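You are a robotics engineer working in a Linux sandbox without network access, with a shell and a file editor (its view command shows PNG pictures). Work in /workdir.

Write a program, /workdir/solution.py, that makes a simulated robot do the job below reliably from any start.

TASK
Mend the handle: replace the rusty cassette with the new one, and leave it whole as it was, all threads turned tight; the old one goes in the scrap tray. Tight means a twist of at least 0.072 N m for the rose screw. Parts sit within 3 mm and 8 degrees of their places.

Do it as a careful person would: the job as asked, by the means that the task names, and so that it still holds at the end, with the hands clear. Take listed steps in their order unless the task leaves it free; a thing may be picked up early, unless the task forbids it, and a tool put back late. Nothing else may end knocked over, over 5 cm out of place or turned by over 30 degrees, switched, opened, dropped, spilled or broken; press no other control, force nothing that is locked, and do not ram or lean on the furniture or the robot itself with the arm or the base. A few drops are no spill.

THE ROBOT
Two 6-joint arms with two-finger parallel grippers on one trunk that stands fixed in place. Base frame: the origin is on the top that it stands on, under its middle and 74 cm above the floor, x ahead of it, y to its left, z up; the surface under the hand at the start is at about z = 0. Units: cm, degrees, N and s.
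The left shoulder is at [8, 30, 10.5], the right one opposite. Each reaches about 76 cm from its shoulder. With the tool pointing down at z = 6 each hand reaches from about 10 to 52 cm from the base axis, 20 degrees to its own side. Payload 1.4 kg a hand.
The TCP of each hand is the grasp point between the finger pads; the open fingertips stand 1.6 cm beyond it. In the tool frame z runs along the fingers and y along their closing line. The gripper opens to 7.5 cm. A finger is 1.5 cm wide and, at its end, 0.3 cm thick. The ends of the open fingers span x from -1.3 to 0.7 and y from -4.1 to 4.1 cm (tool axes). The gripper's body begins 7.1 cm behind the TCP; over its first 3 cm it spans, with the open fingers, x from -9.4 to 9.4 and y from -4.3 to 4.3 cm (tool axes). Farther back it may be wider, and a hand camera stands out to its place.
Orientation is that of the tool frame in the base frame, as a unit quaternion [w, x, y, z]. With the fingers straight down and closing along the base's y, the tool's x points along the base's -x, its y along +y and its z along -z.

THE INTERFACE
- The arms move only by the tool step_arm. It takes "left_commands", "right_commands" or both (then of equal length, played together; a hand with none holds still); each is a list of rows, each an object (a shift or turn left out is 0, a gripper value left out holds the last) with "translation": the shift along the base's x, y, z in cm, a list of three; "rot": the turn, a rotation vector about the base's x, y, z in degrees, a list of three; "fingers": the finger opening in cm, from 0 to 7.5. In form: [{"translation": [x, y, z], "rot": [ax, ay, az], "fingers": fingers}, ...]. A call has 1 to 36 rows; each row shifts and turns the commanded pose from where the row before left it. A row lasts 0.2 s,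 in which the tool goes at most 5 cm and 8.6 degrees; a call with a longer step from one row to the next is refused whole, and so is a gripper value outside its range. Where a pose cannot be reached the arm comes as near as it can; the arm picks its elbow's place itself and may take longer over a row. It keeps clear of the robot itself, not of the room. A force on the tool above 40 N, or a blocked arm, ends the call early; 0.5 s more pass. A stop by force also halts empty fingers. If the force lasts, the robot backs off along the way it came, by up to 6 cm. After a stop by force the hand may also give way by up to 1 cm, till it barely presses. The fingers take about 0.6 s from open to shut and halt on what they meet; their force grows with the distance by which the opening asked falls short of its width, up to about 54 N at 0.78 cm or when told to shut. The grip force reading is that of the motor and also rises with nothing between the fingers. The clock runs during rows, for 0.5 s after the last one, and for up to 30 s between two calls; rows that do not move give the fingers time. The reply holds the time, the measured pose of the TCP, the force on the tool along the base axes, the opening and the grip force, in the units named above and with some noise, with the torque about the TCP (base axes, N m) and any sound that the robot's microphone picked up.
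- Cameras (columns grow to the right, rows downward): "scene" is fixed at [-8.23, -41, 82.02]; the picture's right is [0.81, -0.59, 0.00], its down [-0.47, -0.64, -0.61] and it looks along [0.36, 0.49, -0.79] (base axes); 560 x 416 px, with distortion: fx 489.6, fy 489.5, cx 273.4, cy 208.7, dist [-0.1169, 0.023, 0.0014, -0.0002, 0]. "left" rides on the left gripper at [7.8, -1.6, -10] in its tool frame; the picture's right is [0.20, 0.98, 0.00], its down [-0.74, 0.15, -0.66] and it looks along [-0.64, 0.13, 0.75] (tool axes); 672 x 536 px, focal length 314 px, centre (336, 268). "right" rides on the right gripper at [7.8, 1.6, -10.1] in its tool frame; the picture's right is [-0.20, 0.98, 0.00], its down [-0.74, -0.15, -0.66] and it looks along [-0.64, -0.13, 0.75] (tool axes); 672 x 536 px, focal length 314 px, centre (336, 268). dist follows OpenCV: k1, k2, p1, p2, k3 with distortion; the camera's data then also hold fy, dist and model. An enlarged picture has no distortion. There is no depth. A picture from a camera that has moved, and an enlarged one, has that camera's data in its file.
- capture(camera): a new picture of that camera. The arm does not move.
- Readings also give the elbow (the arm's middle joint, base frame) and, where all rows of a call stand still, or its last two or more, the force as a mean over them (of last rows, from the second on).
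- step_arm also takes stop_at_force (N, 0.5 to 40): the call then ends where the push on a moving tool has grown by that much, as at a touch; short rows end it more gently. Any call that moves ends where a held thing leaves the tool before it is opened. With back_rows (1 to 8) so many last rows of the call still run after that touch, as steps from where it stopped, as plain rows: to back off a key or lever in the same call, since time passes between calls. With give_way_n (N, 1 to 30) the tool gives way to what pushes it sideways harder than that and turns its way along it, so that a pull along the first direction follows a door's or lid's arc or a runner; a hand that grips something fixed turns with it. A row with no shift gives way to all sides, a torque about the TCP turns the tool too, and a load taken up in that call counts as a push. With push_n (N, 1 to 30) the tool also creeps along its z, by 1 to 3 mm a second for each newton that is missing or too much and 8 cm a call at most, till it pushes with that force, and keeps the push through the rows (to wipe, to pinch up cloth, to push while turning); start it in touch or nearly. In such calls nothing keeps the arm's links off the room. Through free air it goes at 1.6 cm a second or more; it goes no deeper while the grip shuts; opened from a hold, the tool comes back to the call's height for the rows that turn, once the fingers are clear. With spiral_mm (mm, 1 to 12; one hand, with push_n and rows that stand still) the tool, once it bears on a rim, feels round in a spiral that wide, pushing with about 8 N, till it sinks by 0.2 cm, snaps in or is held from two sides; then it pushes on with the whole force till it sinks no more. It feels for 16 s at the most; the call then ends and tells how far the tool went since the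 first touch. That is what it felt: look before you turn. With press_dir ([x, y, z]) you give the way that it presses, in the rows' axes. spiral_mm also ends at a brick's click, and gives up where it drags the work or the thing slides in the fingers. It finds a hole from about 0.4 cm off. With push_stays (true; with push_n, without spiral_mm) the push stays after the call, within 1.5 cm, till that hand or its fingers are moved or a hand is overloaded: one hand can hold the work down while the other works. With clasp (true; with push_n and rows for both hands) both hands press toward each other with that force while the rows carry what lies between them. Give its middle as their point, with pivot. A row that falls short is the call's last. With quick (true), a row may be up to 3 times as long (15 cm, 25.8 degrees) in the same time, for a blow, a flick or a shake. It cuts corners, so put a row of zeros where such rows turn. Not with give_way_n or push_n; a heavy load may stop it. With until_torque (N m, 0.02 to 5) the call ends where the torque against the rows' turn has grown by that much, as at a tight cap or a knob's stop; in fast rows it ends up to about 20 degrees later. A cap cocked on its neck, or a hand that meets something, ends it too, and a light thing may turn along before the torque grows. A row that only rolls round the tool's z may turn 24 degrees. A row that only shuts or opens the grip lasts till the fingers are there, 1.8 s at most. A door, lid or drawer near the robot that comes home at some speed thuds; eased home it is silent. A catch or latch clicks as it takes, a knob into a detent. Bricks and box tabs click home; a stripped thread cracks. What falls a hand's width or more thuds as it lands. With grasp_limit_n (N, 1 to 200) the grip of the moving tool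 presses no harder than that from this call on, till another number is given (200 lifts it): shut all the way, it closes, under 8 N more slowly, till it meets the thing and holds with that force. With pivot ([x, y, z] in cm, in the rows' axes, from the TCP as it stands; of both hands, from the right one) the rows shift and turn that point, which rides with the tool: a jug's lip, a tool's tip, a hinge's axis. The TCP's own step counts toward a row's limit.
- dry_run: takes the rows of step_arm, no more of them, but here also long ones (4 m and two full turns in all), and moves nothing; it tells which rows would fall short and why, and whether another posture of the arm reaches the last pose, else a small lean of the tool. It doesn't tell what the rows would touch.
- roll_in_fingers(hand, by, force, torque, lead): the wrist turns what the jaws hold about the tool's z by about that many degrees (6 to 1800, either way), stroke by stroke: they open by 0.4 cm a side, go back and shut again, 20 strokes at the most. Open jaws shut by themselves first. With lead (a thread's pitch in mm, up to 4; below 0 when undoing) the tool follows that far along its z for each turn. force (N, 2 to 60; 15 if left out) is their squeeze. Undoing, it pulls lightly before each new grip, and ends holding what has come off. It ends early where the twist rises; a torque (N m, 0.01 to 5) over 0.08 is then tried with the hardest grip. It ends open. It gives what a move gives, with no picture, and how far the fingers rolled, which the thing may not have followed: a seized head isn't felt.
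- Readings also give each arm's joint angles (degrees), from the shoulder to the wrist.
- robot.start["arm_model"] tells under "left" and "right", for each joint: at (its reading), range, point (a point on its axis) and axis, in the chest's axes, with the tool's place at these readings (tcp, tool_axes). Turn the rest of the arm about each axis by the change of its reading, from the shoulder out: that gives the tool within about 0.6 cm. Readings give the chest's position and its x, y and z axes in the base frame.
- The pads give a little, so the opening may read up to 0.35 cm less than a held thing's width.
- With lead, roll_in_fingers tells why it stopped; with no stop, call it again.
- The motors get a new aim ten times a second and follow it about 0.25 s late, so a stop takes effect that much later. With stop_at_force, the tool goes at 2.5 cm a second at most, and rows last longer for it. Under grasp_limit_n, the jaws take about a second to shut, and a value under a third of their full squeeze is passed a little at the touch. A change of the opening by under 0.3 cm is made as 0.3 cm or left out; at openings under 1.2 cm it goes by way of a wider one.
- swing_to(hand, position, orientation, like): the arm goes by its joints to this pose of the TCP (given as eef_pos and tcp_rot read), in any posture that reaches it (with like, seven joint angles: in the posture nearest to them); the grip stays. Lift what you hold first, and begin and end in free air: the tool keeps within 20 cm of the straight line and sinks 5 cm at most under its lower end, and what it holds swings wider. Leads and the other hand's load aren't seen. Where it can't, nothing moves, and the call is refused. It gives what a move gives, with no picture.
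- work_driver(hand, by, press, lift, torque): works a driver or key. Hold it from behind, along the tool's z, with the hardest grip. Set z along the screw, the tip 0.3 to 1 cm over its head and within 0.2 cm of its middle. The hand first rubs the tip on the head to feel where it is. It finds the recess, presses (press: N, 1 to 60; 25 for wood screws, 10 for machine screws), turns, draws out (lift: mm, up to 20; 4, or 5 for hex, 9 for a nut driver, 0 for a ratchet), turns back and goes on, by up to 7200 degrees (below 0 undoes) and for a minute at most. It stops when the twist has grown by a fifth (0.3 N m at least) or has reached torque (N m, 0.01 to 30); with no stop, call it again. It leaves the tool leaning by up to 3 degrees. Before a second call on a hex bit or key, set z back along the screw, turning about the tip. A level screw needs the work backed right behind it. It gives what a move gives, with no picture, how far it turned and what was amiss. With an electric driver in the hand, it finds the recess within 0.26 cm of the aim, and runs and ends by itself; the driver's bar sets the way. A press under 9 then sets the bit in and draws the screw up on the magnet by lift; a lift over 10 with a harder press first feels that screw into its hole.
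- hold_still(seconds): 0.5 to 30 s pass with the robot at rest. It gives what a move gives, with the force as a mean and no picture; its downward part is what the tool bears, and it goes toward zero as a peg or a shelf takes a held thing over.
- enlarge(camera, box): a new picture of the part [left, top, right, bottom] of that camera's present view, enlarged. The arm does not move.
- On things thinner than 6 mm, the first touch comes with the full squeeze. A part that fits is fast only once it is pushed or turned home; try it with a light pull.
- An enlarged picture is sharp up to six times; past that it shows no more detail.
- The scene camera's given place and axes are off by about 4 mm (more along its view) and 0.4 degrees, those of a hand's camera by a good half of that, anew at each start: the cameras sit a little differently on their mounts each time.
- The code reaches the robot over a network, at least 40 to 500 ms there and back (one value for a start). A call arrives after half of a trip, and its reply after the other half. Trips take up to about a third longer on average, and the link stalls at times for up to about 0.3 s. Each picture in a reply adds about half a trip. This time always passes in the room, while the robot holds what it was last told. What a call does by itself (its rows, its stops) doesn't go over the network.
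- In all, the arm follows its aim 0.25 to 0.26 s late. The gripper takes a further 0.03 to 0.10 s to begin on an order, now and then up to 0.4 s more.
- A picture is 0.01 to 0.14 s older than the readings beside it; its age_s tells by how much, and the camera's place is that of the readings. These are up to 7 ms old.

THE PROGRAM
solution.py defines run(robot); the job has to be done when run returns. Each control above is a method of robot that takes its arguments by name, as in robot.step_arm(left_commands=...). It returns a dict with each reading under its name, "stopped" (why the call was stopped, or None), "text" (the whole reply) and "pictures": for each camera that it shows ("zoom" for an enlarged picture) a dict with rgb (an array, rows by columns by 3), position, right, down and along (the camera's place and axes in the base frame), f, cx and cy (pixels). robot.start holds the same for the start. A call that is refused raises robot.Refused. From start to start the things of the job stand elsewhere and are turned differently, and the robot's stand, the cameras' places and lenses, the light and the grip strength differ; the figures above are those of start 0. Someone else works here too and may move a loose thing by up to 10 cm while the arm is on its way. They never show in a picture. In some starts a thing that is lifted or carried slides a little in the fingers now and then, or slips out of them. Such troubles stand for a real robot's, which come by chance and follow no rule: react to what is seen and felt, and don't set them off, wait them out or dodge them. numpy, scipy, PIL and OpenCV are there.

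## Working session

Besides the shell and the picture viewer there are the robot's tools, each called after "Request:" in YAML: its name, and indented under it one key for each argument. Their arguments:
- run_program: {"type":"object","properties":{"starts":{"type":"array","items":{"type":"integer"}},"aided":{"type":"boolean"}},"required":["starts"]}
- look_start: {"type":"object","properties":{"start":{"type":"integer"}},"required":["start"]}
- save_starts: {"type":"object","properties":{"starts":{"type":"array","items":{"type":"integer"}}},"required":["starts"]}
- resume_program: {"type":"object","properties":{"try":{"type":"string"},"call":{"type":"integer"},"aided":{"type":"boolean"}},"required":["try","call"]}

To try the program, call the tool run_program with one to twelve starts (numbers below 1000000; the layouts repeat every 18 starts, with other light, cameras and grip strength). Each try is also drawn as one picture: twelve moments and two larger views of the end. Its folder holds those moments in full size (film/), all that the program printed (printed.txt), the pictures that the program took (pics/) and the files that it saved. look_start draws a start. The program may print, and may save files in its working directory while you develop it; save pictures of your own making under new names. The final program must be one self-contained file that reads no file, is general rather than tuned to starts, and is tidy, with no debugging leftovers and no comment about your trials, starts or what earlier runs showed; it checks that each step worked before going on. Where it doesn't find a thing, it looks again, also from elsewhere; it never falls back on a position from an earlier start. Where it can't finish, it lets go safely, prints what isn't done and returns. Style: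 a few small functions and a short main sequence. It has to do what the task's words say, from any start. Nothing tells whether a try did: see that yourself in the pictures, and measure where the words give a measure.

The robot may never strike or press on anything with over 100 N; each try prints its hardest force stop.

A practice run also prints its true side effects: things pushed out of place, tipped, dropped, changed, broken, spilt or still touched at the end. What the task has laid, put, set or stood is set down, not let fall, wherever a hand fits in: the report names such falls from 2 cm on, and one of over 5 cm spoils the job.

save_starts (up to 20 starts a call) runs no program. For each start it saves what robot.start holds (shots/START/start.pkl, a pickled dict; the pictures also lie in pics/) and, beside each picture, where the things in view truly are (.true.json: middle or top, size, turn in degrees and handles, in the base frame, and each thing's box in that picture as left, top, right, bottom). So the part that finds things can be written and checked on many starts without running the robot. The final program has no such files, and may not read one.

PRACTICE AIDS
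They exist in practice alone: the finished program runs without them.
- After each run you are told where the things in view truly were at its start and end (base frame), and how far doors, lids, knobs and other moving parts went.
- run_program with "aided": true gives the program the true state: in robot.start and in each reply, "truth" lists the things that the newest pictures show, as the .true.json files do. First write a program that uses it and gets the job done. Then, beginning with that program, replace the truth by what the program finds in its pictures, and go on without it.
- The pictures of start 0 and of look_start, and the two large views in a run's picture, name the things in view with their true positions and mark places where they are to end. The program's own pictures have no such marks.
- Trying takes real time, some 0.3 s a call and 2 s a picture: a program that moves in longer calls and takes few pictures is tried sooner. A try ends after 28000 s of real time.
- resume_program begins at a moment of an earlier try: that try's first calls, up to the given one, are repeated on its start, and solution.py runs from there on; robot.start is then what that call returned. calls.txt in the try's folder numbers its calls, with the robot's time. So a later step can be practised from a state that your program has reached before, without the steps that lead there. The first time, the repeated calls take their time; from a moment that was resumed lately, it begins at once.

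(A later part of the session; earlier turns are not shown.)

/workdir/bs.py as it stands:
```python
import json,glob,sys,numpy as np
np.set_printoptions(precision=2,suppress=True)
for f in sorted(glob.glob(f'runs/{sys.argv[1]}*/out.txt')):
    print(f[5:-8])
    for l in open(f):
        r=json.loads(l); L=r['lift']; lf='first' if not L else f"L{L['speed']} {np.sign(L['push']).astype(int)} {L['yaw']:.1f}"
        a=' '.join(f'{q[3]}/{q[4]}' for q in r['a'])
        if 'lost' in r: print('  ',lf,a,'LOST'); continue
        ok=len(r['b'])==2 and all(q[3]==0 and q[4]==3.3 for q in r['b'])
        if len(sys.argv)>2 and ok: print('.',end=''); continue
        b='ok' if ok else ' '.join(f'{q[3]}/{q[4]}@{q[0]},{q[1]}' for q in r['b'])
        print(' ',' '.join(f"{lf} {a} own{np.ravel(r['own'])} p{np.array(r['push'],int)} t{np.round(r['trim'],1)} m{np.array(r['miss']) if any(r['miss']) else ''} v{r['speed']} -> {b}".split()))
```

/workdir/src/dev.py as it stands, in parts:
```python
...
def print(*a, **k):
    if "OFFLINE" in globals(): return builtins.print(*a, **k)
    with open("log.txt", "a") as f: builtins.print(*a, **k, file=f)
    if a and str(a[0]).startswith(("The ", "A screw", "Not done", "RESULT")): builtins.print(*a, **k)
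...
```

```bash
cd /workdir && grep -h -B4 "^drop" runs/05[45]_start*/log.txt | grep -E "own|^drop" | sed 's/  */ /g' | cut -c1-260 | awk '/own/{o=$0} /^drop/{print o; print "   ",$0}' | head -60
```

```text
    drop [([0.0, 0.0, 4.0], 0, 3.5, -90.0), ([0.0, 0.0, 6.0], 2, 5.5, -89.0), ([0.0, 1.9, 5.3], 2, 3.9, 41.0), ([0.0, -1.8, 5.4], 2, 3.9, -66.0)] [ 0.5 -0.7 -0.6]

    drop [([0.0, 0.0, 4.0], 0, 3.5, -91.0), ([0.0, 0.0, 6.1], 3, 5.5, -91.0), ([0.0, 1.8, 5.4], 3, 4.0, 37.0), ([0.0, -1.8, 5.4], 3, 3.9, -66.0)] [0.4 0.5 0.1]

    drop [([0.0, 0.0, 4.0], 0, 3.5, -91.0), ([0.0, 0.0, 6.0], 2, 5.5, -91.0), ([0.0, 1.7, 5.4], 2, 3.9, 23.0), ([0.0, -1.9, 5.3], 2, 3.9, -31.0)] [0.1 0.9 0.5]

    drop [([0.0, 0.0, 4.0], 0, 3.5, -91.0), ([0.0, 0.0, 6.2], 1, 5.7, -90.0), ([-0.1, 1.8, 5.5], 1, 4.0, 23.0), ([-0.1, -1.8, 5.5], 1, 4.1, -32.0)] [ 1.3 0. -0.8]

    drop [([0.0, 0.0, 4.0], 0, 3.5, -90.0), ([0.0, 0.0, 6.0], 3, 5.5, -91.0), ([0.0, 1.8, 5.4], 3, 3.9, -96.0), ([0.0, -1.8, 5.3], 3, 3.9, -35.0)] [-1.6 -0.3 -1.2]

    drop [([0.0, 0.0, 4.0], 0, 3.5, -90.0), ([0.0, 0.0, 6.1], 1, 5.6, -90.0), ([-0.1, 1.8, 5.4], 1, 4.0, -88.0), ([-0.1, -1.8, 5.4], 1, 4.0, -35.0)] [ 1. -0.6 0. ]

    drop [([0.0, 0.0, 4.0], 0, 3.5, -90.0), ([0.0, 0.0, 5.9], 2, 5.4, -90.0), ([0.0, 1.8, 5.3], 2, 3.8, -91.0), ([0.0, -1.8, 5.3], 2, 3.8, -35.0)] [-0.4 -0.5 -1.6]

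    drop [([0.0, 0.0, 4.0], 0, 3.5, -90.0), ([0.0, 0.0, 6.1], 1, 5.6, -90.0), ([0.0, 1.8, 5.5], 1, 4.0, 35.0), ([0.0, -1.9, 5.4], 1, 4.0, -107.0)] [-0.2 -0.4 0.2]

    drop [([0.0, 0.0, 4.0], 0, 3.5, -89.0), ([0.0, 0.0, 6.0], 1, 5.6, -89.0), ([0.0, 1.8, 5.4], 1, 3.9, 36.0), ([0.0, -1.8, 5.4], 1, 3.9, -113.0)] [ 0. 0.4 -1.3]

    drop [([0.0, 0.0, 4.0], 0, 3.5, -89.0), ([0.0, 0.0, 5.9], 2, 5.4, -90.0), ([-0.1, 1.8, 5.2], 2, 3.7, 35.0), ([-0.1, -1.8, 5.3], 2, 3.9, -116.0)] [ 2.4 -0.1 -0.5]

    drop [([0.0, 0.0, 4.0], 0, 3.5, -89.0), ([0.0, 0.0, 5.9], 1, 5.5, -86.0), ([0.1, 1.7, 5.3], 1, 3.8, 23.0), ([0.1, -1.8, 5.3], 1, 3.8, -100.0)] [ 0.3 -0.1 -0.8]

    drop [([0.0, 0.0, 4.0], 0, 3.5, -89.0), ([0.0, 0.0, 5.9], 0, 5.5, -86.0), ([0.0, 1.8, 5.3], 0, 3.8, 14.0), ([0.0, -1.8, 5.3], 0, 3.8, -103.0)] [-1.2 -0.8 0.1]

    drop [([0.0, 0.0, 4.0], 0, 3.5, -90.0), ([0.0, 0.0, 6.1], 2, 5.6, -90.0), ([0.0, 1.8, 5.5], 2, 4.0, 46.0), ([0.0, -1.9, 5.4], 2, 3.9, -142.0)] [ 1.3 0.6 -0.4]

    drop [([0.0, 0.0, 4.0], 0, 3.5, -90.0), ([0.0, 0.0, 6.0], 0, 5.6, -90.0), ([-0.1, 1.8, 5.3], 0, 3.9, 48.0), ([2.2, -3.0, 3.8], 84, 3.1, -38.0)] [0.2 1.2 0.1]

    drop [([0.0, 0.0, 4.0], 0, 3.5, -89.0), ([0.0, 0.0, 6.0], 0, 5.5, -90.0), ([-0.2, 1.8, 5.3], 0, 3.9, 54.0), ([2.2, -3.0, 3.8], 84, 3.1, -38.0)] [-0.6 -1. 0.2]

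    drop [([0.0, 0.0, 4.0], 0, 3.5, -89.0), ([0.0, 0.0, 6.0], 0, 5.6, -90.0), ([-0.1, 1.8, 5.3], 0, 3.9, 48.0), ([2.2, -3.0, 3.8], 84, 3.1, -38.0)] [ 0.3 -0.5 0. ]

    drop [([0.0, 0.0, 4.0], 0, 3.5, -89.0), ([0.0, 0.0, 5.9], 0, 5.4, -90.0), ([-0.1, 1.8, 5.2], 0, 3.8, 45.0), ([2.2, -3.0, 3.8], 84, 3.1, -38.0)] [-0.2 0.6 0.2]

    drop [([0.0, 0.0, 4.0], 0, 3.5, -89.0), ([0.0, 0.0, 5.9], 0, 5.5, -90.0), ([-0.1, 1.8, 5.3], 0, 3.8, 48.0), ([2.2, -3.0, 3.8], 84, 3.1, -38.0)] [ 0.7 0. -1.8]

    drop [([0.0, 0.0, 4.0], 0, 3.5, -89.0), ([0.0, 0.0, 5.9], 0, 5.5, -90.0), ([-0.1, 1.9, 5.2], 0, 3.8, 45.0), ([2.2, -3.0, 3.8], 84, 3.1, -38.0)] [ 1. 1.3 -0.7]

    drop [([0.0, 0.0, 4.0], 0, 3.5, -89.0), ([0.0, 0.0, 6.0], 0, 5.6, -90.0), ([0.0, 1.8, 5.4], 0, 3.9, 14.0), ([2.2, -3.0, 3.8], 84, 3.1, -38.0)] [-0.4 0.1 -0.8]

    drop [([0.0, 0.0, 4.0], 0, 3.5, -89.0), ([0.0, 0.0, 6.0], 0, 5.6, -90.0), ([-0.1, 1.8, 5.4], 0, 3.9, 14.0), ([2.2, -3.0, 3.8], 84, 3.1, -38.0)] [ 0. 0. -0.4]

    drop [([0.0, 0.0, 4.0], 0, 3.5, -89.0), ([0.0, 0.0, 5.9], 0, 5.4, -90.0), ([0.0, 1.9, 5.2], 0, 3.8, 20.0), ([2.2, -3.0, 3.8], 84, 3.1, -38.0)] [ 0.5 1.3 -0.1]

    drop [([0.0, 0.0, 4.0], 0, 3.5, -90.0), ([0.0, 0.0, 6.1], 1, 5.6, -91.0), ([0.0, 1.8, 5.5], 1, 4.0, 1.0), ([0.0, -1.9, 5.4], 1, 4.0, -107.0)] [-0.1 1.2 -0.9]

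    drop [([0.0, 0.0, 4.0], 0, 3.5, -90.0), ([0.0, 0.0, 6.2], 3, 5.6, -91.0), ([0.0, 1.8, 5.5], 3, 4.0, -2.0), ([0.1, -1.7, 5.6], 3, 4.1, -73.0)] [ 0.9 -0.3 -0.5]

    drop [([0.0, 0.0, 4.0], 0, 3.5, -90.0), ([0.0, 0.0, 6.0], 3, 5.5, -93.0), ([-0.1, 1.9, 5.3], 3, 3.9, 4.0), ([-0.1, -1.8, 5.4], 3, 3.9, -38.0)] [ 0.5 0.3 -0.5]

    drop [([0.0, 0.0, 4.0], 0, 3.5, -90.0), ([0.0, 0.0, 6.0], 0, 5.6, -89.0), ([0.0, 1.8, 5.4], 0, 3.9, 7.0), ([0.0, -1.8, 5.4], 0, 3.9, 5.0)] [-1.1 -1.2 -0.9]

    drop [([0.0, 0.0, 4.0], 0, 3.5, -90.0), ([0.0, 0.0, 6.1], 1, 5.7, -89.0), ([0.0, 1.8, 5.4], 1, 4.0, 7.0), ([0.0, -1.8, 5.5], 1, 4.0, 5.0)] [-1. -1. -0.4]

    drop [([0.0, 0.0, 4.0], 0, 3.5, -90.0), ([0.0, 0.0, 6.0], 0, 5.6, -90.0), ([0.0, 1.7, 5.4], 0, 3.9, 7.0), ([0.0, -1.9, 5.4], 0, 3.9, 5.0)] [-0.7 -1.3 -1.2]

    drop [([0.0, 0.0, 4.0], 0, 3.5, -90.0), ([0.0, 0.0, 5.9], 1, 5.5, -90.0), ([-0.1, 1.8, 5.3], 1, 3.9, 8.0), ([-0.1, -1.8, 5.3], 1, 3.8, 8.0)] [ 0.3 0.4 -0.5]

    drop [([0.0, 0.0, 4.0], 0, 3.5, 90.0), ([0.0, 0.0, 5.9], 1, 5.5, -90.0), ([0.0, 1.8, 5.3], 1, 3.8, 44.0), ([0.0, -1.9, 5.3], 1, 3.8, -147.0)] [ 1.3 1.4 -0.2]
```

```bash
cd /workdir && python3 bs.py 058 x | cut -c1-220 | head -70
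```

```text
058_start212
.......058_start214
  first 0/4.4 0/4.4 own[-0.02 -0.02 -0.03 -0.02] p[1 1] t[-0.4 0.4 0.3] m v1.1 -> 0/3.3@0.0,1.8 17/3.4@0.1,-1.8
  L0.1 [ 0 -1] 0.8 1/4.0 3/4.0 own[0.01 0.02 0.15 0.08] p[-1 -1] t[-0.7 1.5 -2.3] m v0.1 -> 66/0.1@5.8,60.9 0/3.3@0.0,-1.8
058_start215
.  L1.1 [0 0] -1.1 1/3.7 1/3.7 own[-0.01 -0.01 0.03 -0.01] p[-1 1] t[-0.8 -0.6 -0.7] m v0.4 -> 0/3.3@0.0,1.8 13/3.4@0.1,-1.9
  L0.3 [0 1] -0.2 1/3.9 1/3.9 own[-0.02 -0.03 0.25 -0.09] p[-1 1] t[ 1.4 2.9 -4.2] m v1.1 -> 9/3.4@0.1,1.9 13/3.4@0.2,-1.8
........  L1.1 [0 1] 1.4 0/3.8 0/3.8 own[ 0.29 -0.02 -0.29 0.03] p[-1 -1] t[-0. -0.2 5. ] m v1.1 -> 0/3.8@0.0,1.8 0/3.8@0.0,-1.8
  L1.1 [ 0 -1] -1.4 0/3.8 0/3.8 own[-0.18 -0.01 0.17 0.02] p[ 1 -1] t[ 0.1 0.2 -5. ] m v0.4 -> 0/3.8@0.0,1.8 0/3.8@0.0,-1.8
..  L0.1 [ 0 -1] -1.5 1/4.1 1/4.0 own[-0.07 0.03 0.05 0.03] p[ 1 -1] t[-0. 0.5 -1.9] m v1.1 -> 1/3.5@0.0,1.8 1/3.4@0.0,-1.8
..  L0.3 [0 0] 0.0 1/4.0 1/4.0 own[ 0.04 -0.05 0.01 -0.04] p[-1 1] t[0.9 0.7 0.5] m[-0.04 0.02] v1.1 -> 1/3.5@0.0,1.8 1/3.4@0.0,-1.8
058_start216
  first 0/4.3 0/4.3 own[-0.02 -0.01 0.02 -0.03] p[1 1] t[-0.4 1. -0.5] m v0.4 -> 0/3.3@0.0,1.8 6/3.2@0.2,-1.8
..  L1.1 [0 0] -1.1 0/3.9 0/3.9 own[-0.15 -0.03 0.28 0.01] p[-1 1] t[ 0.2 1.6 -5. ] m v0.1 -> 85/5.4@-1.1,1.3 0/3.3@0.0,-1.8
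058_start217
  first 0/4.2 0/4.2 own[-0. 0.02 -0.03 0.02] p[ 1 -1] t[0.5 0.5 0.5] m v1.1 -> 41/3.7@0.2,1.9 13/3.4@-0.2,-1.8
058_start218
..  L1.1 [0 0] -0.8 0/3.8 0/3.8 own[ 0.01 -0.02 0.04 -0.01] p[-1 1] t[-0.7 -0.3 -0.5] m v0.1 -> 11/3.4@0.1,1.9 19/3.3@-0.2,-1.8
   L0.3 [0 0] 0.9 2/3.6 3/3.5 LOST
058_start219
......  L0.3 [0 0] 0.8 2/3.9 2/3.8 own[ 0.01 0. -0.03 0.01] p[ 1 -1] t[0.9 0.8 0.5] m v1.1 -> 11/3.4@-0.1,1.8 0/3.3@0.0,-1.8
  L0.1 [ 1 -1] -0.4 0/3.9 0/3.9 own[ 0.12 -0.09 0.02 0.04] p[-1 1] t[-0.1 1.2 1.6] m v0.4 -> 2/3.4@0.0,1.7 1/3.5@0.0,-1.7
  L0.1 [0 1] -1.4 0/4.0 0/4.0 own[ 0.02 -0.03 0.01 -0.03] p[-1 1] t[-0.5 -1.7 0.1] m[ 0.04 -0.01] v0.1 -> 41/4.1@0.1,1.9 3/3.3@0.1,-1.8
058_start220
.........  L0.1 [ 0 -1] -1.2 1/4.1 1/4.0 own[-0.05 0.03 0.01 0.03] p[ 1 -1] t[ 0. 0.4 -0.9] m v0.1 -> 1/3.4@0.0,1.8 1/3.4@0.0,-1.8
  L0.1 [-1 1] 0.5 2/4.2 2/4.3 own[ 0.03 -0.03 0.03 -0.03] p[-1 1] t[-0.2 -0.2 -0. ] m v0.1 -> 1/3.4@0.0,1.8 1/3.5@0.0,-1.8
  L0.1 [ 1 -1] 0.2 1/4.3 1/4.3 own[-0.01 0.02 -0.04 0.02] p[ 1 -1] t[1. 1.2 0.5] m[-0.03 0.02] v1.1 -> 2/3.6@0.0,1.8 2/3.6@0.0,-1.8
  L1.1 [ 0 -1] 0.5 0/4.3 0/4.3 own[-0. 0.01 -0.04 0.04] p[ 1 -1] t[0.3 0.4 0.7] m v0.4 -> 1/3.6@0.0,1.8 1/3.6@0.0,-1.8
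  L1.1 [1 0] -0.3 1/4.5 1/4.5 own[-0. 0.01 -0.04 0.03] p[ 1 -1] t[0.4 0.4 0.7] m v1.1 -> 0/3.6@0.0,1.8 0/3.6@0.0,-1.8
  L0.1 [0 0] 0.8 1/4.3 1/4.3 own[-0.01 0.01 -0.03 0.03] p[ 1 -1] t[-0.1 0.3 0.4] m[ 0.01 -0.02] v1.1 -> 0/3.6@0.0,1.8 0/3.6@0.0,-1.8
  L0.3 [0 0] 0.5 1/4.3 1/4.4 own[-0. 0.01 -0.04 0.03] p[ 1 -1] t[0.2 0.8 0.7] m[-0.01 -0.01] v0.4 -> 1/3.6@0.0,1.8 1/3.5@0.0,-1.8
  L1.1 [ 0 -1] -1.4 0/4.4 0/4.4 own[-0.03 0.05 -0.03 0.04] p[ 1 -1] t[-0.2 0.2 0. ] m v0.1 -> 0/3.7@0.0,1.8 0/3.7@0.0,-1.8
  L0.3 [-1 1] 1.3 1/4.3 1/4.4 own[-0.14 -0.11 -0.03 0.05] p[1 1] t[ 0. -1.6 -1.7] m v0.4 -> 2/3.5@-0.1,1.7 2/3.5@0.0,-1.7
  L1.1 [-1 -1] 0.2 2/4.3 2/4.3 own[0.17 0.01 0.07 0.13] p[-1 -1] t[-1. 2.4 1.6] m v1.1 -> 3/3.5@0.1,1.8 3/3.6@0.1,-1.7
  L0.3 [ 1 -1] 1.4 3/4.5 4/4.2 own[ 0.24 0.1 -0.03 -0.02] p[-1 -1] t[-0.8 2.6 4.2] m v0.4 -> 2/3.7@0.1,1.9 2/3.7@0.1,-1.8
  L0.1 [-1 0] -0.9 4/4.4 7/4.0 own[ 0.26 0.03 -0.22 -0.04] p[-1 1] t[-0.1 0.4 5. ] m v0.4 -> 8/3.2@0.2,1.8 0/3.3@0.0,-1.8
058_start221
...  L0.3 [0 0] 0.6 2/3.8 2/3.9 own[ 0.03 -0.02 -0.03 -0.01] p[-1 1] t[-0.5 -0.8 0.9] m v0.1 -> 5/3.3@-0.2,1.8 5/3.5@0.1,-1.7
  L0.1 [ 1 -1] -0.3 1/4.3 1/4.2 own[-0.04 0.04 0.23 -0.08] p[-1 1] t[ 0.3 2.3 -4.4] m v0.4 -> 7/3.4@-0.1,1.9 8/3.2@-0.2,-1.8
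.  L1.1 [1 1] 1.4 5/4.0 6/4.2 own[ 0.04 -0.03 0.07 0.02] p[-1 1] t[-0.5 0.1 -0.5] m[0.02 0.01] v0.1 -> 4/3.4@0.1,1.9 1/3.4@0.0,-1.8
  L1.1 [0 1] 0.2 3/4.2 4/3.8 own[0.27 0.16 0.02 0.06] p[-1 -1] t[-2.6 3. 4. ] m v0.4 -> 3/3.5@-0.1,1.9 3/3.6@0.1,-1.8
  L0.1 [-1 0] -1.5 3/4.1 1/4.1 own[-0.26 -0.04 0.05 -0.03] p[1 1] t[ 0.8 -2.6 -4.9] m v0.4 -> 1/3.5@-0.1,1.8 1/3.5@-0.1,-1.8
  L0.3 [0 1] 0.2 1/4.0 1/4.0 own[-0.05 -0.03 0.02 -0.02] p[1 1] t[-0.1 0.4 -1.1] m v0.1 -> 1/3.5@0.0,1.8 1/3.5@0.0,-1.8
..  L0.1 [-1 0] -1.5 1/4.3 1/4.3 own[ 0.23 0.01 -0.16 0.03] p[-1 -1] t[-0.4 0.8 5. ] m v0.4 -> 2/3.4@-0.1,1.8 2/3.5@0.0,-1.8
  L1.1 [1 1] -0.9 0/3.3 0/3.3 own[-0.18 -0.02 0.17 0.01] p[1 1] t[-0.1 0.1 -5. ] m v0.1 -> 0/3.5@0.0,1.8 0/3.5@0.0,-1.8
  L0.3 [0 0] 1.3 1/4.1 1/4.1 own[-0.01 0.03 -0.04 0.03] p[ 1 -1] t[0.5 0.8 0.5] m[-0.02 0.01] v0.1 -> 1/3.4@0.0,1.8 1/3.3@0.0,-1.8
.  L1.1 [0 0] 0.3 1/3.9 1/3.9 own[ 0.37 -0.06 -0.07 -0.02] p[-1 1] t[0.8 3. 5. ] m v0.1 -> 0/3.3@0.0,1.8 16/3.4@0.1,-1.8
058_start222
  first 0/4.4 0/4.4 own[ 0.04 0.01 -0.06 -0.04] p[1 1] t[-0.3 0.6 1.6] m v0.4 -> 42/3.9@0.2,1.9 0/3.3@0.0,-1.8
058_start223
  first 0/4.3 0/4.4 own[ 0.02 -0.01 -0.07 -0.07] p[1 1] t[0.3 0.3 1.5] m v0.4 -> 0/3.3@0.0,1.8 7/3.2@0.2,-1.9
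  L0.3 [-1 0] 0.9 1/4.0 1/4.0 own[ 0.09 0. 0.25 -0.08] p[-1 1] t[ 0.5 3. -2.5] m v0.4 -> 84/3.1@-3.0,2.5 84/-0.4@10.1,1.0
```

```bash
cd /workdir && cat > t21.py <<'E'
import json,glob,sys,numpy as np
np.set_printoptions(precision=2,suppress=True)
rows=[]
for f in sorted(glob.glob('runs/058*/out.txt')):
    for l in open(f):
        r=json.loads(l)
        if 'lost' in r: continue
        own=np.array(r['own']); 
        if abs(own).max()>.1: continue
        b=r['b']
        if len(b)==2 and all(q[3]<3 for q in b) and max(q[4] for q in b)>3.35: continue
        ok=[q[3]==0 and q[4]==3.3 for q in b]
        rows.append((all(ok),f[13:17],r['lift'] and np.sign(r['lift']['push']).astype(int),np.array(r['push'],int),own.ravel(),np.round(r['trim'],1),np.array(r['miss']),np.round(r['turn'],1),round(r['cam']),np.array(r['f']),r['speed'],[q[3] for q in r['a']]))
for r in sorted(rows,key=lambda r:(r[0],abs(r[5][:2]).max())): print(*[' '.join(str(x).split()) for x in r])
E
python3 t21.py | cut -c1-170
```

```text
False t223 None [1 1] [ 0.02 -0.01 -0.07 -0.07] [0.3 0.3 1.5] [0. 0.] [ 0.9 -0.3 0.1] -28 [ 0.4 -0.6 -0.3] 0.4 [0, 0]
False t214 None [1 1] [-0.02 -0.02 -0.03 -0.02] [-0.4 0.4 0.3] [0. 0.] [ 0.8 -0.5 0.1] -135 [-1.9 1. -0.3] 1.1 [0, 0]
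False t217 None [ 1 -1] [-0. 0.02 -0.03 0.02] [0.5 0.5 0.5] [0. 0.] [-0.8 -0.6 0.3] 22 [-1.9 -2.4 0.6] 1.1 [0, 0]
False t221 [1 1] [-1 1] [ 0.04 -0.03 0.07 0.02] [-0.5 0.1 -0.5] [0.02 0.01] [ 1.2 1. -0. ] 31 [ 0.1 -0.7 -0.8] 0.1 [5, 6]
False t222 None [1 1] [ 0.04 0.01 -0.06 -0.04] [-0.3 0.6 1.6] [0. 0.] [ 0.1 -0.7 0.5] 29 [ 1.3 -1. 5.8] 0.4 [0, 0]
False t218 [0 0] [-1 1] [ 0.01 -0.02 0.04 -0.01] [-0.7 -0.3 -0.5] [0. 0.] [-0.6 0.9 0.1] 16 [1.9 0.6 5.7] 0.1 [0, 0]
False t215 [0 0] [-1 1] [-0.01 -0.01 0.03 -0.01] [-0.8 -0.6 -0.7] [0. 0.] [ 0.4 0.7 -0.2] 30 [ 0.5 -0.3 1. ] 0.4 [1, 1]
False t221 [0 0] [-1 1] [ 0.03 -0.02 -0.03 -0.01] [-0.5 -0.8 0.9] [0. 0.] [ 0.1 1.4 -0.2] 33 [1.3 0.8 0.5] 0.1 [2, 2]
False t219 [0 0] [ 1 -1] [ 0.01 0. -0.03 0.01] [0.9 0.8 0.5] [0. 0.] [-0.4 0.1 0.1] 46 [-0.9 0.8 0.2] 1.1 [2, 2]
False t216 None [1 1] [-0.02 -0.01 0.02 -0.03] [-0.4 1. -0.5] [0. 0.] [ 0.6 -0.6 0.1] 45 [-0.5 -0.6 0.3] 0.4 [0, 0]
False t219 [0 1] [-1 1] [ 0.02 -0.03 0.01 -0.03] [-0.5 -1.7 0.1] [ 0.04 -0.01] [ 0.3 -0.1 -0.4] 47 [ 3.3 2. 10.2] 0.1 [0, 0]
True t215 [1 1] [1 1] [-0.04 -0.04 -0.03 -0.03] [-0. 0. -0.1] [0. 0.] [ 1.4 0. -0.3] 17 [ 0.1 -0.9 -1. ] 1.1 [1, 1]
True t215 [0 0] [-1 -1] [ 0.06 0.03 -0. 0.04] [-0.1 -0.1 0.9] [0. 0.] [-0.5 0. 0.6] 24 [0.5 1.8 0.8] 0.4 [1, 1]
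True t215 [ 1 -1] [ 1 -1] [-0.08 0.03 0.02 0.03] [ 0. 0.1 -1.6] [0. 0.] [-0. -1.5 0.2] 21 [ 1.3 1.1 -0.5] 0.1 [0, 0]
True t215 [ 0 -1] [ 1 -1] [ 0.01 0.03 -0.07 0.03] [0.1 0.1 1.2] [0. 0.] [ 0.1 0.2 -0. ] 24 [-0.4 1.4 0. ] 1.1 [0, 0]
True t221 [ 1 -1] [ 1 -1] [-0.04 0.03 -0.02 0.04] [ 0. -0.1 -0.4] [0.01 0. ] [-1.1 0.2 -0. ] 32 [0.4 0.9 0.2] 1.1 [1, 1]
True t212 [-1 -1] [-1 -1] [0.02 0.03 0.07 0.04] [-0.2 0. -0.7] [ 0.01 -0.01] [-0.9 1.3 0.3] 45 [ 0.4 -0.2 0.9] 0.4 [2, 2]
True t215 [0 0] [1 1] [-0.07 -0.03 -0. -0.02] [-0.2 -0. -1.1] [0. 0.] [ 0.7 -0.2 1.4] 13 [-2.2 -1.7 -1.5] 1.1 [0, 0]
True t215 [-1 1] [-1 1] [ 0.05 -0.04 0.01 -0.03] [ 0. -0.2 0.7] [0. 0.] [0.2 1. 0. ] 15 [ 1.6 0.4 -0.4] 0.1 [1, 1]
True t215 [ 0 -1] [ 1 -1] [-0.02 0.03 -0.04 0.04] [-0. 0.2 0.4] [0. 0.] [-0.5 -0.3 0.5] 16 [ 0.5 -0.1 0.3] 0.4 [2, 2]
True t216 [ 0 -1] [ 1 -1] [-0.04 0.04 -0.02 0.04] [-0.1 0.2 -0.4] [0. 0.] [-1.2 -0.9 0.2] 45 [-0.8 -0.5 -1.2] 1.1 [1, 1]
True t219 [-1 1] [-1 1] [ 0.06 -0.03 0.01 -0.02] [-0.2 -0. 0.8] [0. 0.] [ 1.8 -0.1 -0.3] 47 [ 0.2 -0.6 -0.4] 0.4 [2, 2]
True t220 [0 0] [ 1 -1] [-0.03 0.02 -0.03 0.03] [ 0. -0.2 -0.1] [ 0.02 -0.02] [ 0.8 -0.2 0.1] 45 [-0.7 0.9 -0.4] 0.1 [1, 1]
True t221 [ 1 -1] [ 1 -1] [ 0.01 0.03 -0.06 0.03] [0.1 0.2 1.1] [0. 0.] [-0.1 0.1 -0. ] 33 [-0.4 0.3 0. ] 0.1 [1, 1]
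True t212 [0 0] [1 1] [-0.05 -0.02 -0.01 -0.02] [-0.3 0.2 -0.7] [0. 0.] [-0.5 -0.2 0.1] 44 [ 0.4 -1.6 0.9] 0.4 [0, 0]
True t212 [-1 1] [-1 1] [ 0.05 -0.04 0.02 -0.03] [-0.1 0.3 0.4] [-0.01 -0. ] [1.5 0.1 0. ] 46 [ 0.9 -0.4 -0.9] 0.4 [2, 2]
True t215 [-1 0] [-1 -1] [0.07 0.03 0.02 0.03] [0. 0.3 0.9] [0. 0.] [-0.3 1.3 -0.1] 24 [-0.4 0.1 -0.4] 0.1 [4, 4]
True t219 None [1 1] [-0.03 -0.02 -0.03 -0.07] [0.2 0.3 0.1] [0. 0.] [ 0. -0.3 0. ] 45 [-0.6 0.3 0.3] 1.1 [0, 0]
True t219 [-1 -1] [-1 -1] [0.06 0.04 0.04 0.07] [ 0.2 -0.3 0.3] [0.02 0.02] [-1.7 -0.4 0.4] 46 [0.9 0.2 0.2] 0.4 [4, 4]
True t220 [1 1] [1 1] [-0.06 -0.06 -0.02 -0.03] [ 0.3 -0.1 -0.7] [0. 0.] [ 1.1 0.1 -0.1] 45 [-0.7 0.3 0.2] 0.4 [3, 3]
True t220 [ 0 -1] [ 1 -1] [-0.03 0.04 -0.03 0.04] [-0.1 0.3 0.1] [0. 0.] [-0.6 -0.1 0.1] 45 [-0.1 0.9 -0.6] 1.1 [1, 1]
True t221 [ 0 -1] [-1 -1] [-0.04 0.03 0.08 0.04] [-0.3 -0.2 -2. ] [0. 0.] [-2.2 1.2 0.2] 30 [ 1.5 0.9 -0.1] 1.1 [4, 4]
True t221 [ 0 -1] [ 1 -1] [-0.03 0.03 -0.03 0.03] [ 0.3 0.3 -0.1] [0. 0.] [ 0.5 -1. 0.3] 31 [-0.3 1.2 -1.8] 0.4 [1, 1]
True t212 None [1 1] [-0.03 -0.01 -0.02 -0.07] [ 0.1 0.4 -0.3] [0. 0.] [ 0.4 -0.2 -0.5] 45 [-0.2 -0.2 -0.3] 1.1 [0, 0]
True t212 [1 0] [ 1 -1] [-0.08 0.01 0.02 0.03] [ 0.4 0.1 -1.6] [0. 0.] [-0.1 -0.3 0. ] 43 [-1.2 1.9 0.3] 1.1 [1, 1]
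True t219 [ 0 -1] [ 1 -1] [-0.03 0.04 -0.03 0.04] [-0.1 0.4 0. ] [0. 0.] [-1.1 -0. 0.4] 45 [0.3 0.9 0.1] 0.4 [1, 1]
True t219 [0 0] [ 1 -1] [-0.02 0.03 -0.03 0.03] [0.4 0.4 0.3] [0. 0.] [-1.4 -1. 0.2] 46 [0. 0.8 0.3] 1.1 [1, 1]
True t220 [1 0] [1 1] [-0. -0.02 -0.04 -0.02] [-0.4 0.4 0.7] [0. 0.] [ 1.3 -1.4 -0.1] 46 [-0.3 -0.1 0. ] 1.1 [2, 2]
True t221 [1 1] [1 1] [ 0.02 -0.02 -0.06 -0.02] [-0.2 0.4 1.3] [0. 0.] [ 1.2 -0.5 0. ] 35 [ 0.8 0.9 -0.7] 1.1 [1, 1]
True t212 [-1 1] [-1 1] [ 0.05 -0.02 0.03 -0.02] [-0.5 0.1 0.3] [0. 0.] [-0.9 1.3 -0.1] 46 [ 0.2 0.2 -1. ] 0.4 [1, 1]
True t216 [-1 1] [-1 1] [ 0.07 -0.03 0.03 -0.02] [-0.4 0.5 0.5] [-0.01 -0.01] [-0.2 1. -0. ] 46 [ 0.5 -0.3 -0.2] 0.1 [1, 1]
True t218 None [1 1] [-0. -0.01 -0.04 -0.02] [-0.5 0.4 0.7] [0. 0.] [-0.2 -0.2 -0.1] 17 [ 0.3 -1. 0.3] 1.1 [0, 0]
True t221 None [1 1] [-0.03 -0.01 -0.02 -0.04] [-0.4 0.5 -0.1] [0. 0.] [-0. -0.3 0.1] 33 [-0.4 -0.4 0.2] 1.1 [1, 1]
True t215 None [1 1] [-0.03 -0.02 -0.01 -0.02] [-0.6 0.6 -0.3] [0. 0.] [ 0.1 -0.7 0. ] 31 [ 0.4 -0.2 0.6] 1.1 [0, 0]
True t220 [1 1] [1 1] [-0.04 -0.03 -0.01 -0.03] [ 0.6 0.2 -0.5] [0. 0.03] [0.1 0.2 0.1] 45 [-0.4 0.4 0.2] 0.1 [1, 1]
True t212 [0 1] [1 1] [-0. -0.03 -0.05 -0.02] [0.7 0.6 0.8] [-0.01 0.03] [ 0.5 -1.4 -0. ] 46 [-0.4 -0.5 0.3] 0.4 [2, 2]
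True t220 [0 0] [1 1] [ 0.02 0. -0.05 -0.01] [-0.8 0.4 1.1] [0. 0.] [-0.7 -0.1 -0. ] 46 [-0.4 0.4 0.2] 1.1 [1, 1]
True t220 [-1 -1] [-1 -1] [0.02 0.03 0.03 0.04] [-0.2 0.8 -0.1] [-0.04 -0.01] [-0.4 1.3 -0.1] 45 [-0.3 1.2 0. ] 0.1 [1, 1]
True t215 [ 1 -1] [ 1 -1] [-0.08 0.03 0.02 0.03] [ 0.9 0.1 -1.6] [0. 0.03] [-0.2 0.1 0.1] 22 [-0.2 0.9 0.9] 0.1 [1, 1]
True t219 [-1 1] [-1 1] [ 0.02 -0.03 0.07 -0.02] [ 0.4 0.9 -0.8] [-0.03 0.02] [ 1.7 1.3 -0.4] 44 [1.2 0.3 1.3] 0.4 [2, 2]
True t220 [0 0] [ 1 -1] [-0.04 0.03 -0.01 0.04] [-0.9 0.1 -0.5] [ 0.01 -0.04] [-0.4 -0. -0.3] 45 [-0.7 1.5 2.9] 1.1 [1, 1]
True t220 None [ 1 -1] [-0. 0.04 -0.01 0.03] [0. 1. 0.1] [0. 0.] [-0.7 -0.5 0.3] 45 [-0.6 1.9 0.6] 0.1 [0, 0]
True t215 [ 1 -1] [ 1 -1] [-0.01 0.03 -0.06 0.03] [1.1 0.1 0.8] [-0. 0.04] [ 0.1 -0. 0. ] 24 [-0.8 -0.1 0.5] 0.1 [1, 1]
True t218 [0 1] [1 1] [-0.01 -0.04 -0.03 -0.03] [0.6 1.5 0.3] [-0.03 0.02] [ 0.6 0.1 -0.3] 16 [-0.1 0.4 -0.3] 0.4 [1, 1]
```

```bash
cd /workdir && sed -n '/STEP 5/,$p' runs/058_start213/log.txt | cut -c1-200 | head -50; ls runs/058_start213/*.pkl | sed 's/.*\///' | tr '\n' ' '
```

```text
=== STEP 5 bring after call 62 t 78.6
PLAN cover left yaw -45 lean 0 78.6 call 62
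   door left 4 of 4 0.8 [-0.04  0.07 -0.1 ] [0.09 0.03 0.01]
   see cover [0.  0.  3.5] 0 -> [ 0.01  0.01 -0.07] [0.6 0.7 0. ] 0.88 | err [ 0.   0.  -0.1] -0 
   lowered [-0.8  0.1 -0.5] [-0.08 -0.01 -0.07] [-0.17 -0.09  0.08]
   gripped 5.51 [ 1.05 -1.84  0.98] [-0.03 -0.08 -0.  ]
   HEARD pop at 100.4
   stop: stopped in row 6 (left hand): the held thing left the tool; the commanded pose i [-0.02 -0.06  9.87]
   lifted 1.08 [1.2 0.  0.4] [-0.   -0.07  1.53]
The cover: it has slipped out of the fingers.
   door left 4 of 4 1.6 [-0.    0.09 -0.03] [ 0.18 -0.01  0.04]
   see cover [0.01 0.01 3.43] -0 -> [-0.02 -0.03  0.08] [ 0.1 -0.  -0. ] 0.87 | err [-0.  -0.  -0.1] -6 
   see cover [0.  0.  3.5] 0 -> [-0.01 -0.02  0.02] [0.7 0.6 0. ] 0.87 | err [-0.  -0.  -0.1] -6 
   see cover [-0.15  0.25  3.5 ] -0 -> [ 0.14 -0.26  0.02] [0.7 0.6 0. ] 0.88 | err [-0.  -0.  -0.1] -6 
   see cover [22.95 -7.45  0.  ] -0 -> None 0.45 | err None [([28.0, -2.5, 4.9], -84.0, 0)]
   see cover [19.8  -4.65  0.  ] -0 -> None 0.45 | err None [([28.0, -2.5, 4.9], -84.0, 0)]
   door NOT SEEN right 0
   door right 4 of 4 0.7 [-0.01  0.03  0.01] [ 0.08 -0.02  0.11]
   see cover [0.01 0.01 3.43] -0 -> [ 0.07 -0.01  0.03] [-0.9  0.1  0. ] 0.84 | err [ 0.1 -0.  -0.1] -6 
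   see cover [0.  0.  3.5] 0 -> [ 0.08 -0.01 -0.04] [-0.3  0.9 -0. ] 0.83 | err [ 0.1 -0.  -0.1] -6 
   see cover [-0.15 -0.1   3.5 ] -0 -> [ 0.23  0.1  -0.04] [-0.3  0.9 -0. ] 0.85 | err [ 0.1 -0.  -0.1] -6 
   see cover [21.9  9.   0. ] -0 -> None 0.45 | err None [([28.0, -2.5, 4.9], -84.0, 0)]
   see cover [ 2.65 24.05  0.  ] -0 -> None 0.45 | err None [([28.0, -2.5, 4.9], -84.0, 0)]
   door right 3 of 3 0.9 [-0.02  0.02  0.05] [ 0.21 -0.05  0.04]
   see cover [0.01 0.01 3.43] -0 -> [0.06 0.06 0.03] [-1.2  0.1  0. ] 0.65 | err [ 0.1  0.1 -0.1] -6 
   see cover [0.  0.  3.5] 0 -> [ 0.07  0.05 -0.04] [-0.5  0.8 -0. ] 0.67 | err [ 0.1  0.1 -0.1] -6 
   see cover [-0.85 -1.5   3.5 ] -0 -> None 0.45 | err None [([28.0, -2.5, 4.9], -84.0, 0)]
   see cover [0.2  0.25 3.5 ] -0 -> [-0.13 -0.2  -0.04] [-0.5  0.8 -0. ] 0.68 | err [ 0.1  0.1 -0.1] -6 
   see cover [ 21.9  -11.65   0.  ] -0 -> None 0.45 | err None [([28.0, -2.5, 4.9], -84.0, 0)]
   door right 4 of 4 1.2 [ 0.02 -0.04 -0.04] [-0.18  0.12  0.06]
   see cover [0.01 0.01 3.43] -0 -> [ 0.09 -0.05  0.07] [-0.8  0.5  0. ] 0.87 | err [ 0.1 -0.  -0.1] -6 
   see cover [0.  0.  3.5] 0 -> [ 0.1  -0.05 -0.  ] [-0.2  1.1  0. ] 0.87 | err [ 0.1 -0.  -0.1] -6 
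   see cover [-0.15 -0.1   3.5 ] -0 -> [ 0.25  0.06 -0.  ] [-0.2  1.1  0. ] 0.89 | err [ 0.1 -0.  -0.1] -6 
   see cover [-1.9  -1.15  3.5 ] -0 -> None 0.45 | err None [([28.0, -2.5, 4.9], -84.0, 0)]
   see cover [ 4.05 11.45  3.5 ] -0 -> None 0.45 | err None [([28.0, -2.5, 4.9], -84.0, 0)]
   door right 2 of 2 0.4 [ 0.03 -0.02 -0.01] [-0.03 -0.11 -0.04]
   door right 3 of 3 1.5 [ 0.01  0.03 -0.01] [-0.03  0.22  0.13]
   see cover [0.01 0.01 3.43] -0 -> [0.15 0.05 0.05] [-1.1  0.1  0. ] 0.79 | err [ 0.2  0.1 -0.1] -6 
   see cover [0.  0.  3.5] 0 -> [ 0.15  0.04 -0.01] [-0.5  0.7  0. ] 0.82 | err [ 0.1  0.  -0.1] -6 
   see cover [-0.15 -0.1   3.5 ] -0 -> [ 0.28  0.14 -0.01] [-0.5  0.7 -0. ] 0.8 | err [ 0.1  0.  -0.1] -6 
   see cover [-1.9 -2.2  3.5] -0 -> None 0.45 | err None [([28.0, -2.5, 4.9], -84.0, 0)]
   see cover [-5.05 -8.15  0.  ] -0 -> None 0.45 | err None [([28.0, -2.5, 4.9], -84.0, 0)]
   door right 2 of 2 0.4 [-0.03  0.04  0.  ] [ 0.06  0.05 -0.04]
   see cover [ 25.05 -17.25   0.  ] -0 -> None 0.45 | err None [([28.0, -2.5, 4.9], -84.0, 0)]
   see cover [ 1.6 -0.8  3.5] -0 -> None 0.45 | err None [([28.0, -2.5, 4.9], -84.0, 0)]
   see cover [25.4  12.15  0.  ] -0 -> None 0.45 | err None [([28.0, -2.5, 4.9], -84.0, 0)]
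   door left 4 of 4 4.4 [ 0.12 -0.06  0.13] [-0.61 -0.08 -0.  ]
   see cover [0.01 0.01 3.43] -0 -> [ 0.06 -0.12  0.03] [-0.2 -0.1  0. ] 0.85 | err [ 0.1 -0.1 -0.1] -6 
   see cover [0.  0.  3.5] 0 -> [ 0.08 -0.11 -0.05] [0.4 0.6 0. ] 0.84 | err [ 0.1 -0.1 -0.2] -6 
   see cover [-0.15  0.25  3.5 ] -0 -> [ 0.23 -0.37 -0.05] [0.4 0.6 0. ] 0.84 | err [ 0.1 -0.1 -0.1] -6 
d001_tip.pkl d002_tip.pkl d003_tip.pkl d004_tip.pkl d005_tip.pkl d006_tip.pkl d007_tip.pkl d008_wide.pkl d009_locate.pkl d010_wide.pkl d011_wide.pkl d012_wide.pkl d013_wide.pkl d014_locate.pkl d015_locate.pkl d016_held.pkl d017_locate.pkl d018_locate.pkl d019_wide.pkl d020_locate.pkl d021_locate.pkl d022_locate.pkl d023_locate.pkl d024_locate.pkl d025_nodoor.pkl d026_wide.pkl d027_wide.pkl d028_locate.pkl d029_locate.pkl d030_locate.pkl d031_locate.pkl d032_locate.pkl d033_wide.pkl d034_locate.pkl d035_locate.pkl d036_locate.pkl d037_locate.pkl d038_locate.pkl d039_wide.pkl d040_locate.pkl d041_locate.pkl d042_locate.pkl d043_locate.pkl d044_locate.pkl d045_wide.pkl d046_wide.pkl d047_locate.pkl d048_locate.pkl d049_locate.pkl d050_locate.pkl d051_locate.pkl d052_wide.pkl d053_locate.pkl d054_locate.pkl d055_locate.pkl d056_wide.pkl d057_locate.pkl d058_locate.pkl d059_locate.pkl d060_locate.pkl d061_locate.pkl d062_wide.pkl d063_locate.pkl d064_locate.pkl d065_locate.pkl d066_locate.pkl d067_locate.pkl d068_wide.pkl d069_locate.pkl d070_nodoor.pkl d071_locate.pkl d072_wide.pkl d073_locate.pkl d074_locate.pkl d075_locate.pkl d076_locate.pkl d077_locate.pkl d078_wide.pkl d079_locate.pkl d080_locate.pkl d081_locate.pkl d082_locate.pkl d083_locate.pkl d084_wide.pkl d085_locate.pkl d086_locate.pkl d087_locate.pkl d088_nodoor.pkl d089_wide.pkl d090_locate.pkl d091_locate.pkl d092_nodoor.pkl d093_wide.pkl d094_locate.pkl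 d095_locate.pkl d096_locate.pkl d097_locate.pkl d098_wide.pkl d099_locate.pkl d100_locate.pkl d101_locate.pkl d102_locate.pkl d103_wide.pkl d104_locate.pkl d105_locate.pkl d106_locate.pkl d107_locate.pkl d108_locate.pkl d109_wide.pkl d110_locate.pkl d111_locate.pkl d112_locate.pkl d113_locate.pkl d114_locate.pkl d115_wide.pkl d116_locate.pkl d117_locate.pkl d118_locate.pkl d119_locate.pkl d120_wide.pkl d121_locate.pkl d122_locate.pkl d123_locate.pkl d124_locate.pkl d125_locate.pkl d126_nodoor.pkl d127_wide.pkl d128_locate.pkl d129_locate.pkl d130_locate.pkl d131_locate.pkl d132_wide.pkl d133_locate.pkl d134_locate.pkl d135_locate.pkl d136_locate.pkl d137_locate.pkl d138_wide.pkl d139_locate.pkl d140_locate.pkl d141_locate.pkl d142_locate.pkl d143_wide.pkl d144_locate.pkl d145_locate.pkl d146_locate.pkl d147_locate.pkl d148_wide.pkl d149_locate.pkl d150_locate.pkl d151_locate.pkl d152_locate.pkl d153_wide.pkl d154_locate.pkl d155_locate.pkl d156_locate.pkl d157_locate.pkl d158_locate.pkl d159_nodoor.pkl d160_wide.pkl d161_locate.pkl d162_wide.pkl d163_locate.pkl d164_locate.pkl d165_locate.pkl d166_locate.pkl d167_locate.pkl d168_nodoor.pkl d169_wide.pkl d170_locate.pkl d171_locate.pkl d172_locate.pkl d173_nodoor.pkl d174_wide.pkl start.pkl step01.pkl step02.pkl step03.pkl step04.pkl step05.pkl 
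```

```bash
cd /workdir && sed -n '/STEP 4/,/STEP 5/p' runs/058_start214/log.txt | cut -c1-200 | head -60; cat off.py; cat x8.py
```

```text
=== STEP 4 bring after call 33 t 53.7
PLAN lever left yaw -90 lean 7 53.7 call 33
   door left 3 of 3 0.7 [-0.1   0.01 -0.08] [ 0.04  0.07 -0.09]
   see lever [0.  0.  6.1] 0 -> [-0.07  0.02  0.17] [-1.   1.  -0.2] 0.62 | err [-0.1  0.   0.2] -0 
   lowered [ 0.4 -0.5 -0.5] [-0.05  0.07  0.07] [-0.03  0.15  0.07]
   gripped 2.02 [-1.59  1.46 -0.15] [-0.05 -0.    0.05]
   HEARD pop at 75.8
   lifted 2.0 [-1.2  0.8 -1.3] [-0.16  0.16  0.11]
   to [-5.6 -7.6  0.8] 0 yaw -90 75.8 call 46
   door left 3 of 3 1.9 [-0.01  0.15 -0.09] [-0.01  0.17 -0.11]
   see lever [-5.64 -7.57  4.07] -0 -> [ 0.12 -0.75 -1.05] [5.7 0.3 1.6] 0.7 | err [ 0.2 -0.7 -0.8] 1 
   stop: stopped in row 3 (left hand): the force on the tool changed by as much as was as [-5.8  -6.33  7.39]
   lowered [-0.1  1.7  0.2] [-0.07 -0.13  2.  ] [-0.18 -0.13 -0.22]
   stop: stopped in row 3 (left hand): the force on the tool changed by as much as was as [-5.78 -6.26  7.42]
   lowered [ 0.2  0.7 -0.6] [-0.05 -0.07  2.02] [ 0.08 -0.05 -0.15]
   stop: stopped in row 3 (left hand): the force on the tool changed by as much as was as [-5.75 -6.23  7.39]
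   lowered [ 0.5  1.1 -0.7] [-0.03 -0.03  1.99] [ 0.08 -0.05  0.01]
The lever: something is in the way down.
   to [ 5.6 -7.6  0.8] 0 yaw -92 96.0 call 58
   door left 2 of 2 0.1 [ 0.01 -0.02  0.  ] [0.02 0.02 0.04]
   see lever [ 5.58 -7.27  4.23] 0 -> [-0.03  0.01  0.14] [-1.   0.4 -0.2] 0.67 | err [ 0.  -0.9  0.2] 1 
   stop: stopped in row 3 (left hand): the force on the tool changed by as much as was as [ 5.38 -6.13  7.23]
   lowered [-2.   2.3 -1.8] [-0.09  0.15  1.95] [0.59 0.2  0.22]
   stop: stopped in row 2 (left hand): the force on the tool changed by as much as was as [ 5.34 -6.1   7.29]
   lowered [ 1.6 -0.9  2.3] [-0.12  0.17  2.02] [ 0.18 -0.    0.25]
   stop: stopped in row 4 (left hand): the force on the tool changed by as much as was as [ 5.25 -6.1   7.31]
   lowered [-1.8  1.3 -2. ] [-0.21  0.17  2.03] [0.24 0.05 0.15]
The lever: something is in the way down.
   to [-5.6 -7.6  0.8] 0 yaw -91 116.2 call 70
   door left 3 of 3 0.4 [-0.03  0.04 -0.03] [ 0.02  0.   -0.07]
   see lever [-5.93 -7.75  4.17] -0 -> [0.   0.22 0.17] [-1.1 -0.6 -0.4] 0.63 | err [ 0.2 -0.6  0.3] 0 
   lowered [-0.5 -0.6 -0.2] [ 0.06 -0.05 -0.04] [ 0.07  0.07 -0.08]
   see lever [-5.6 -7.6  0.8] 0 -> [-0.08  0.27  0.05] [-0.7  0.4  0.3] 0.6 | err [-0.2 -0.2  0.1] -1 
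=== STEP 5 bring after call 82 t 135.3
"""offline helpers: from off import *"""
import glob,os,sys,json
OFFLINE=1
exec(''.join(open(f).read() for f in sorted(glob.glob('/workdir/src/[1-4]_*.py')))+open('/workdir/src/dev.py').read())
from PIL import Image
def dump(*a,**k): pass
def ld(f):
    d=pickle.load(open(f,'rb')); v=View.__new__(View); v.__dict__.update(d['view']); v.rgb=cv2.imdecode(v.log,1); v.log=np.log(v.rgb.astype(np.float32)+8); d['view']=v; return d
def sheet(ims,cols,out='/workdir/tmp/a.png',sc=1):
    ims=[cv2.resize(np.ascontiguousarray(i),None,fx=sc,fy=sc,interpolation=cv2.INTER_AREA) for i in ims]
    h=max(i.shape[0] for i in ims);w=max(i.shape[1] for i in ims);M=np.zeros((h*((len(ims)+cols-1)//cols),w*cols,3),np.uint8)
    for k,i in enumerate(ims): M[h*(k//cols):h*(k//cols)+i.shape[0],w*(k%cols):w*(k%cols)+i.shape[1]]=i
    Image.fromarray(M).save(out)
def rgb(v,gamma=1): return (255*((np.exp(v.log)-8).clip(0,255)/255)**gamma).astype(np.uint8)
def dots(im,uv,c=(255,0,255),r=1):
    for q in np.reshape(uv,(-1,2)): cv2.circle(im,tuple(int(x) for x in np.rint(q)),r,c,-1)
    return im
def label(im,t): cv2.putText(im,str(t),(5,28),0,.9,(0,255,0),2); return im
_m = Job.mount
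def mount(job, part):
    _m(job, part)
    if part is job.plate:
        for k in range(4): _m(job, part)
Job.mount = mount
```

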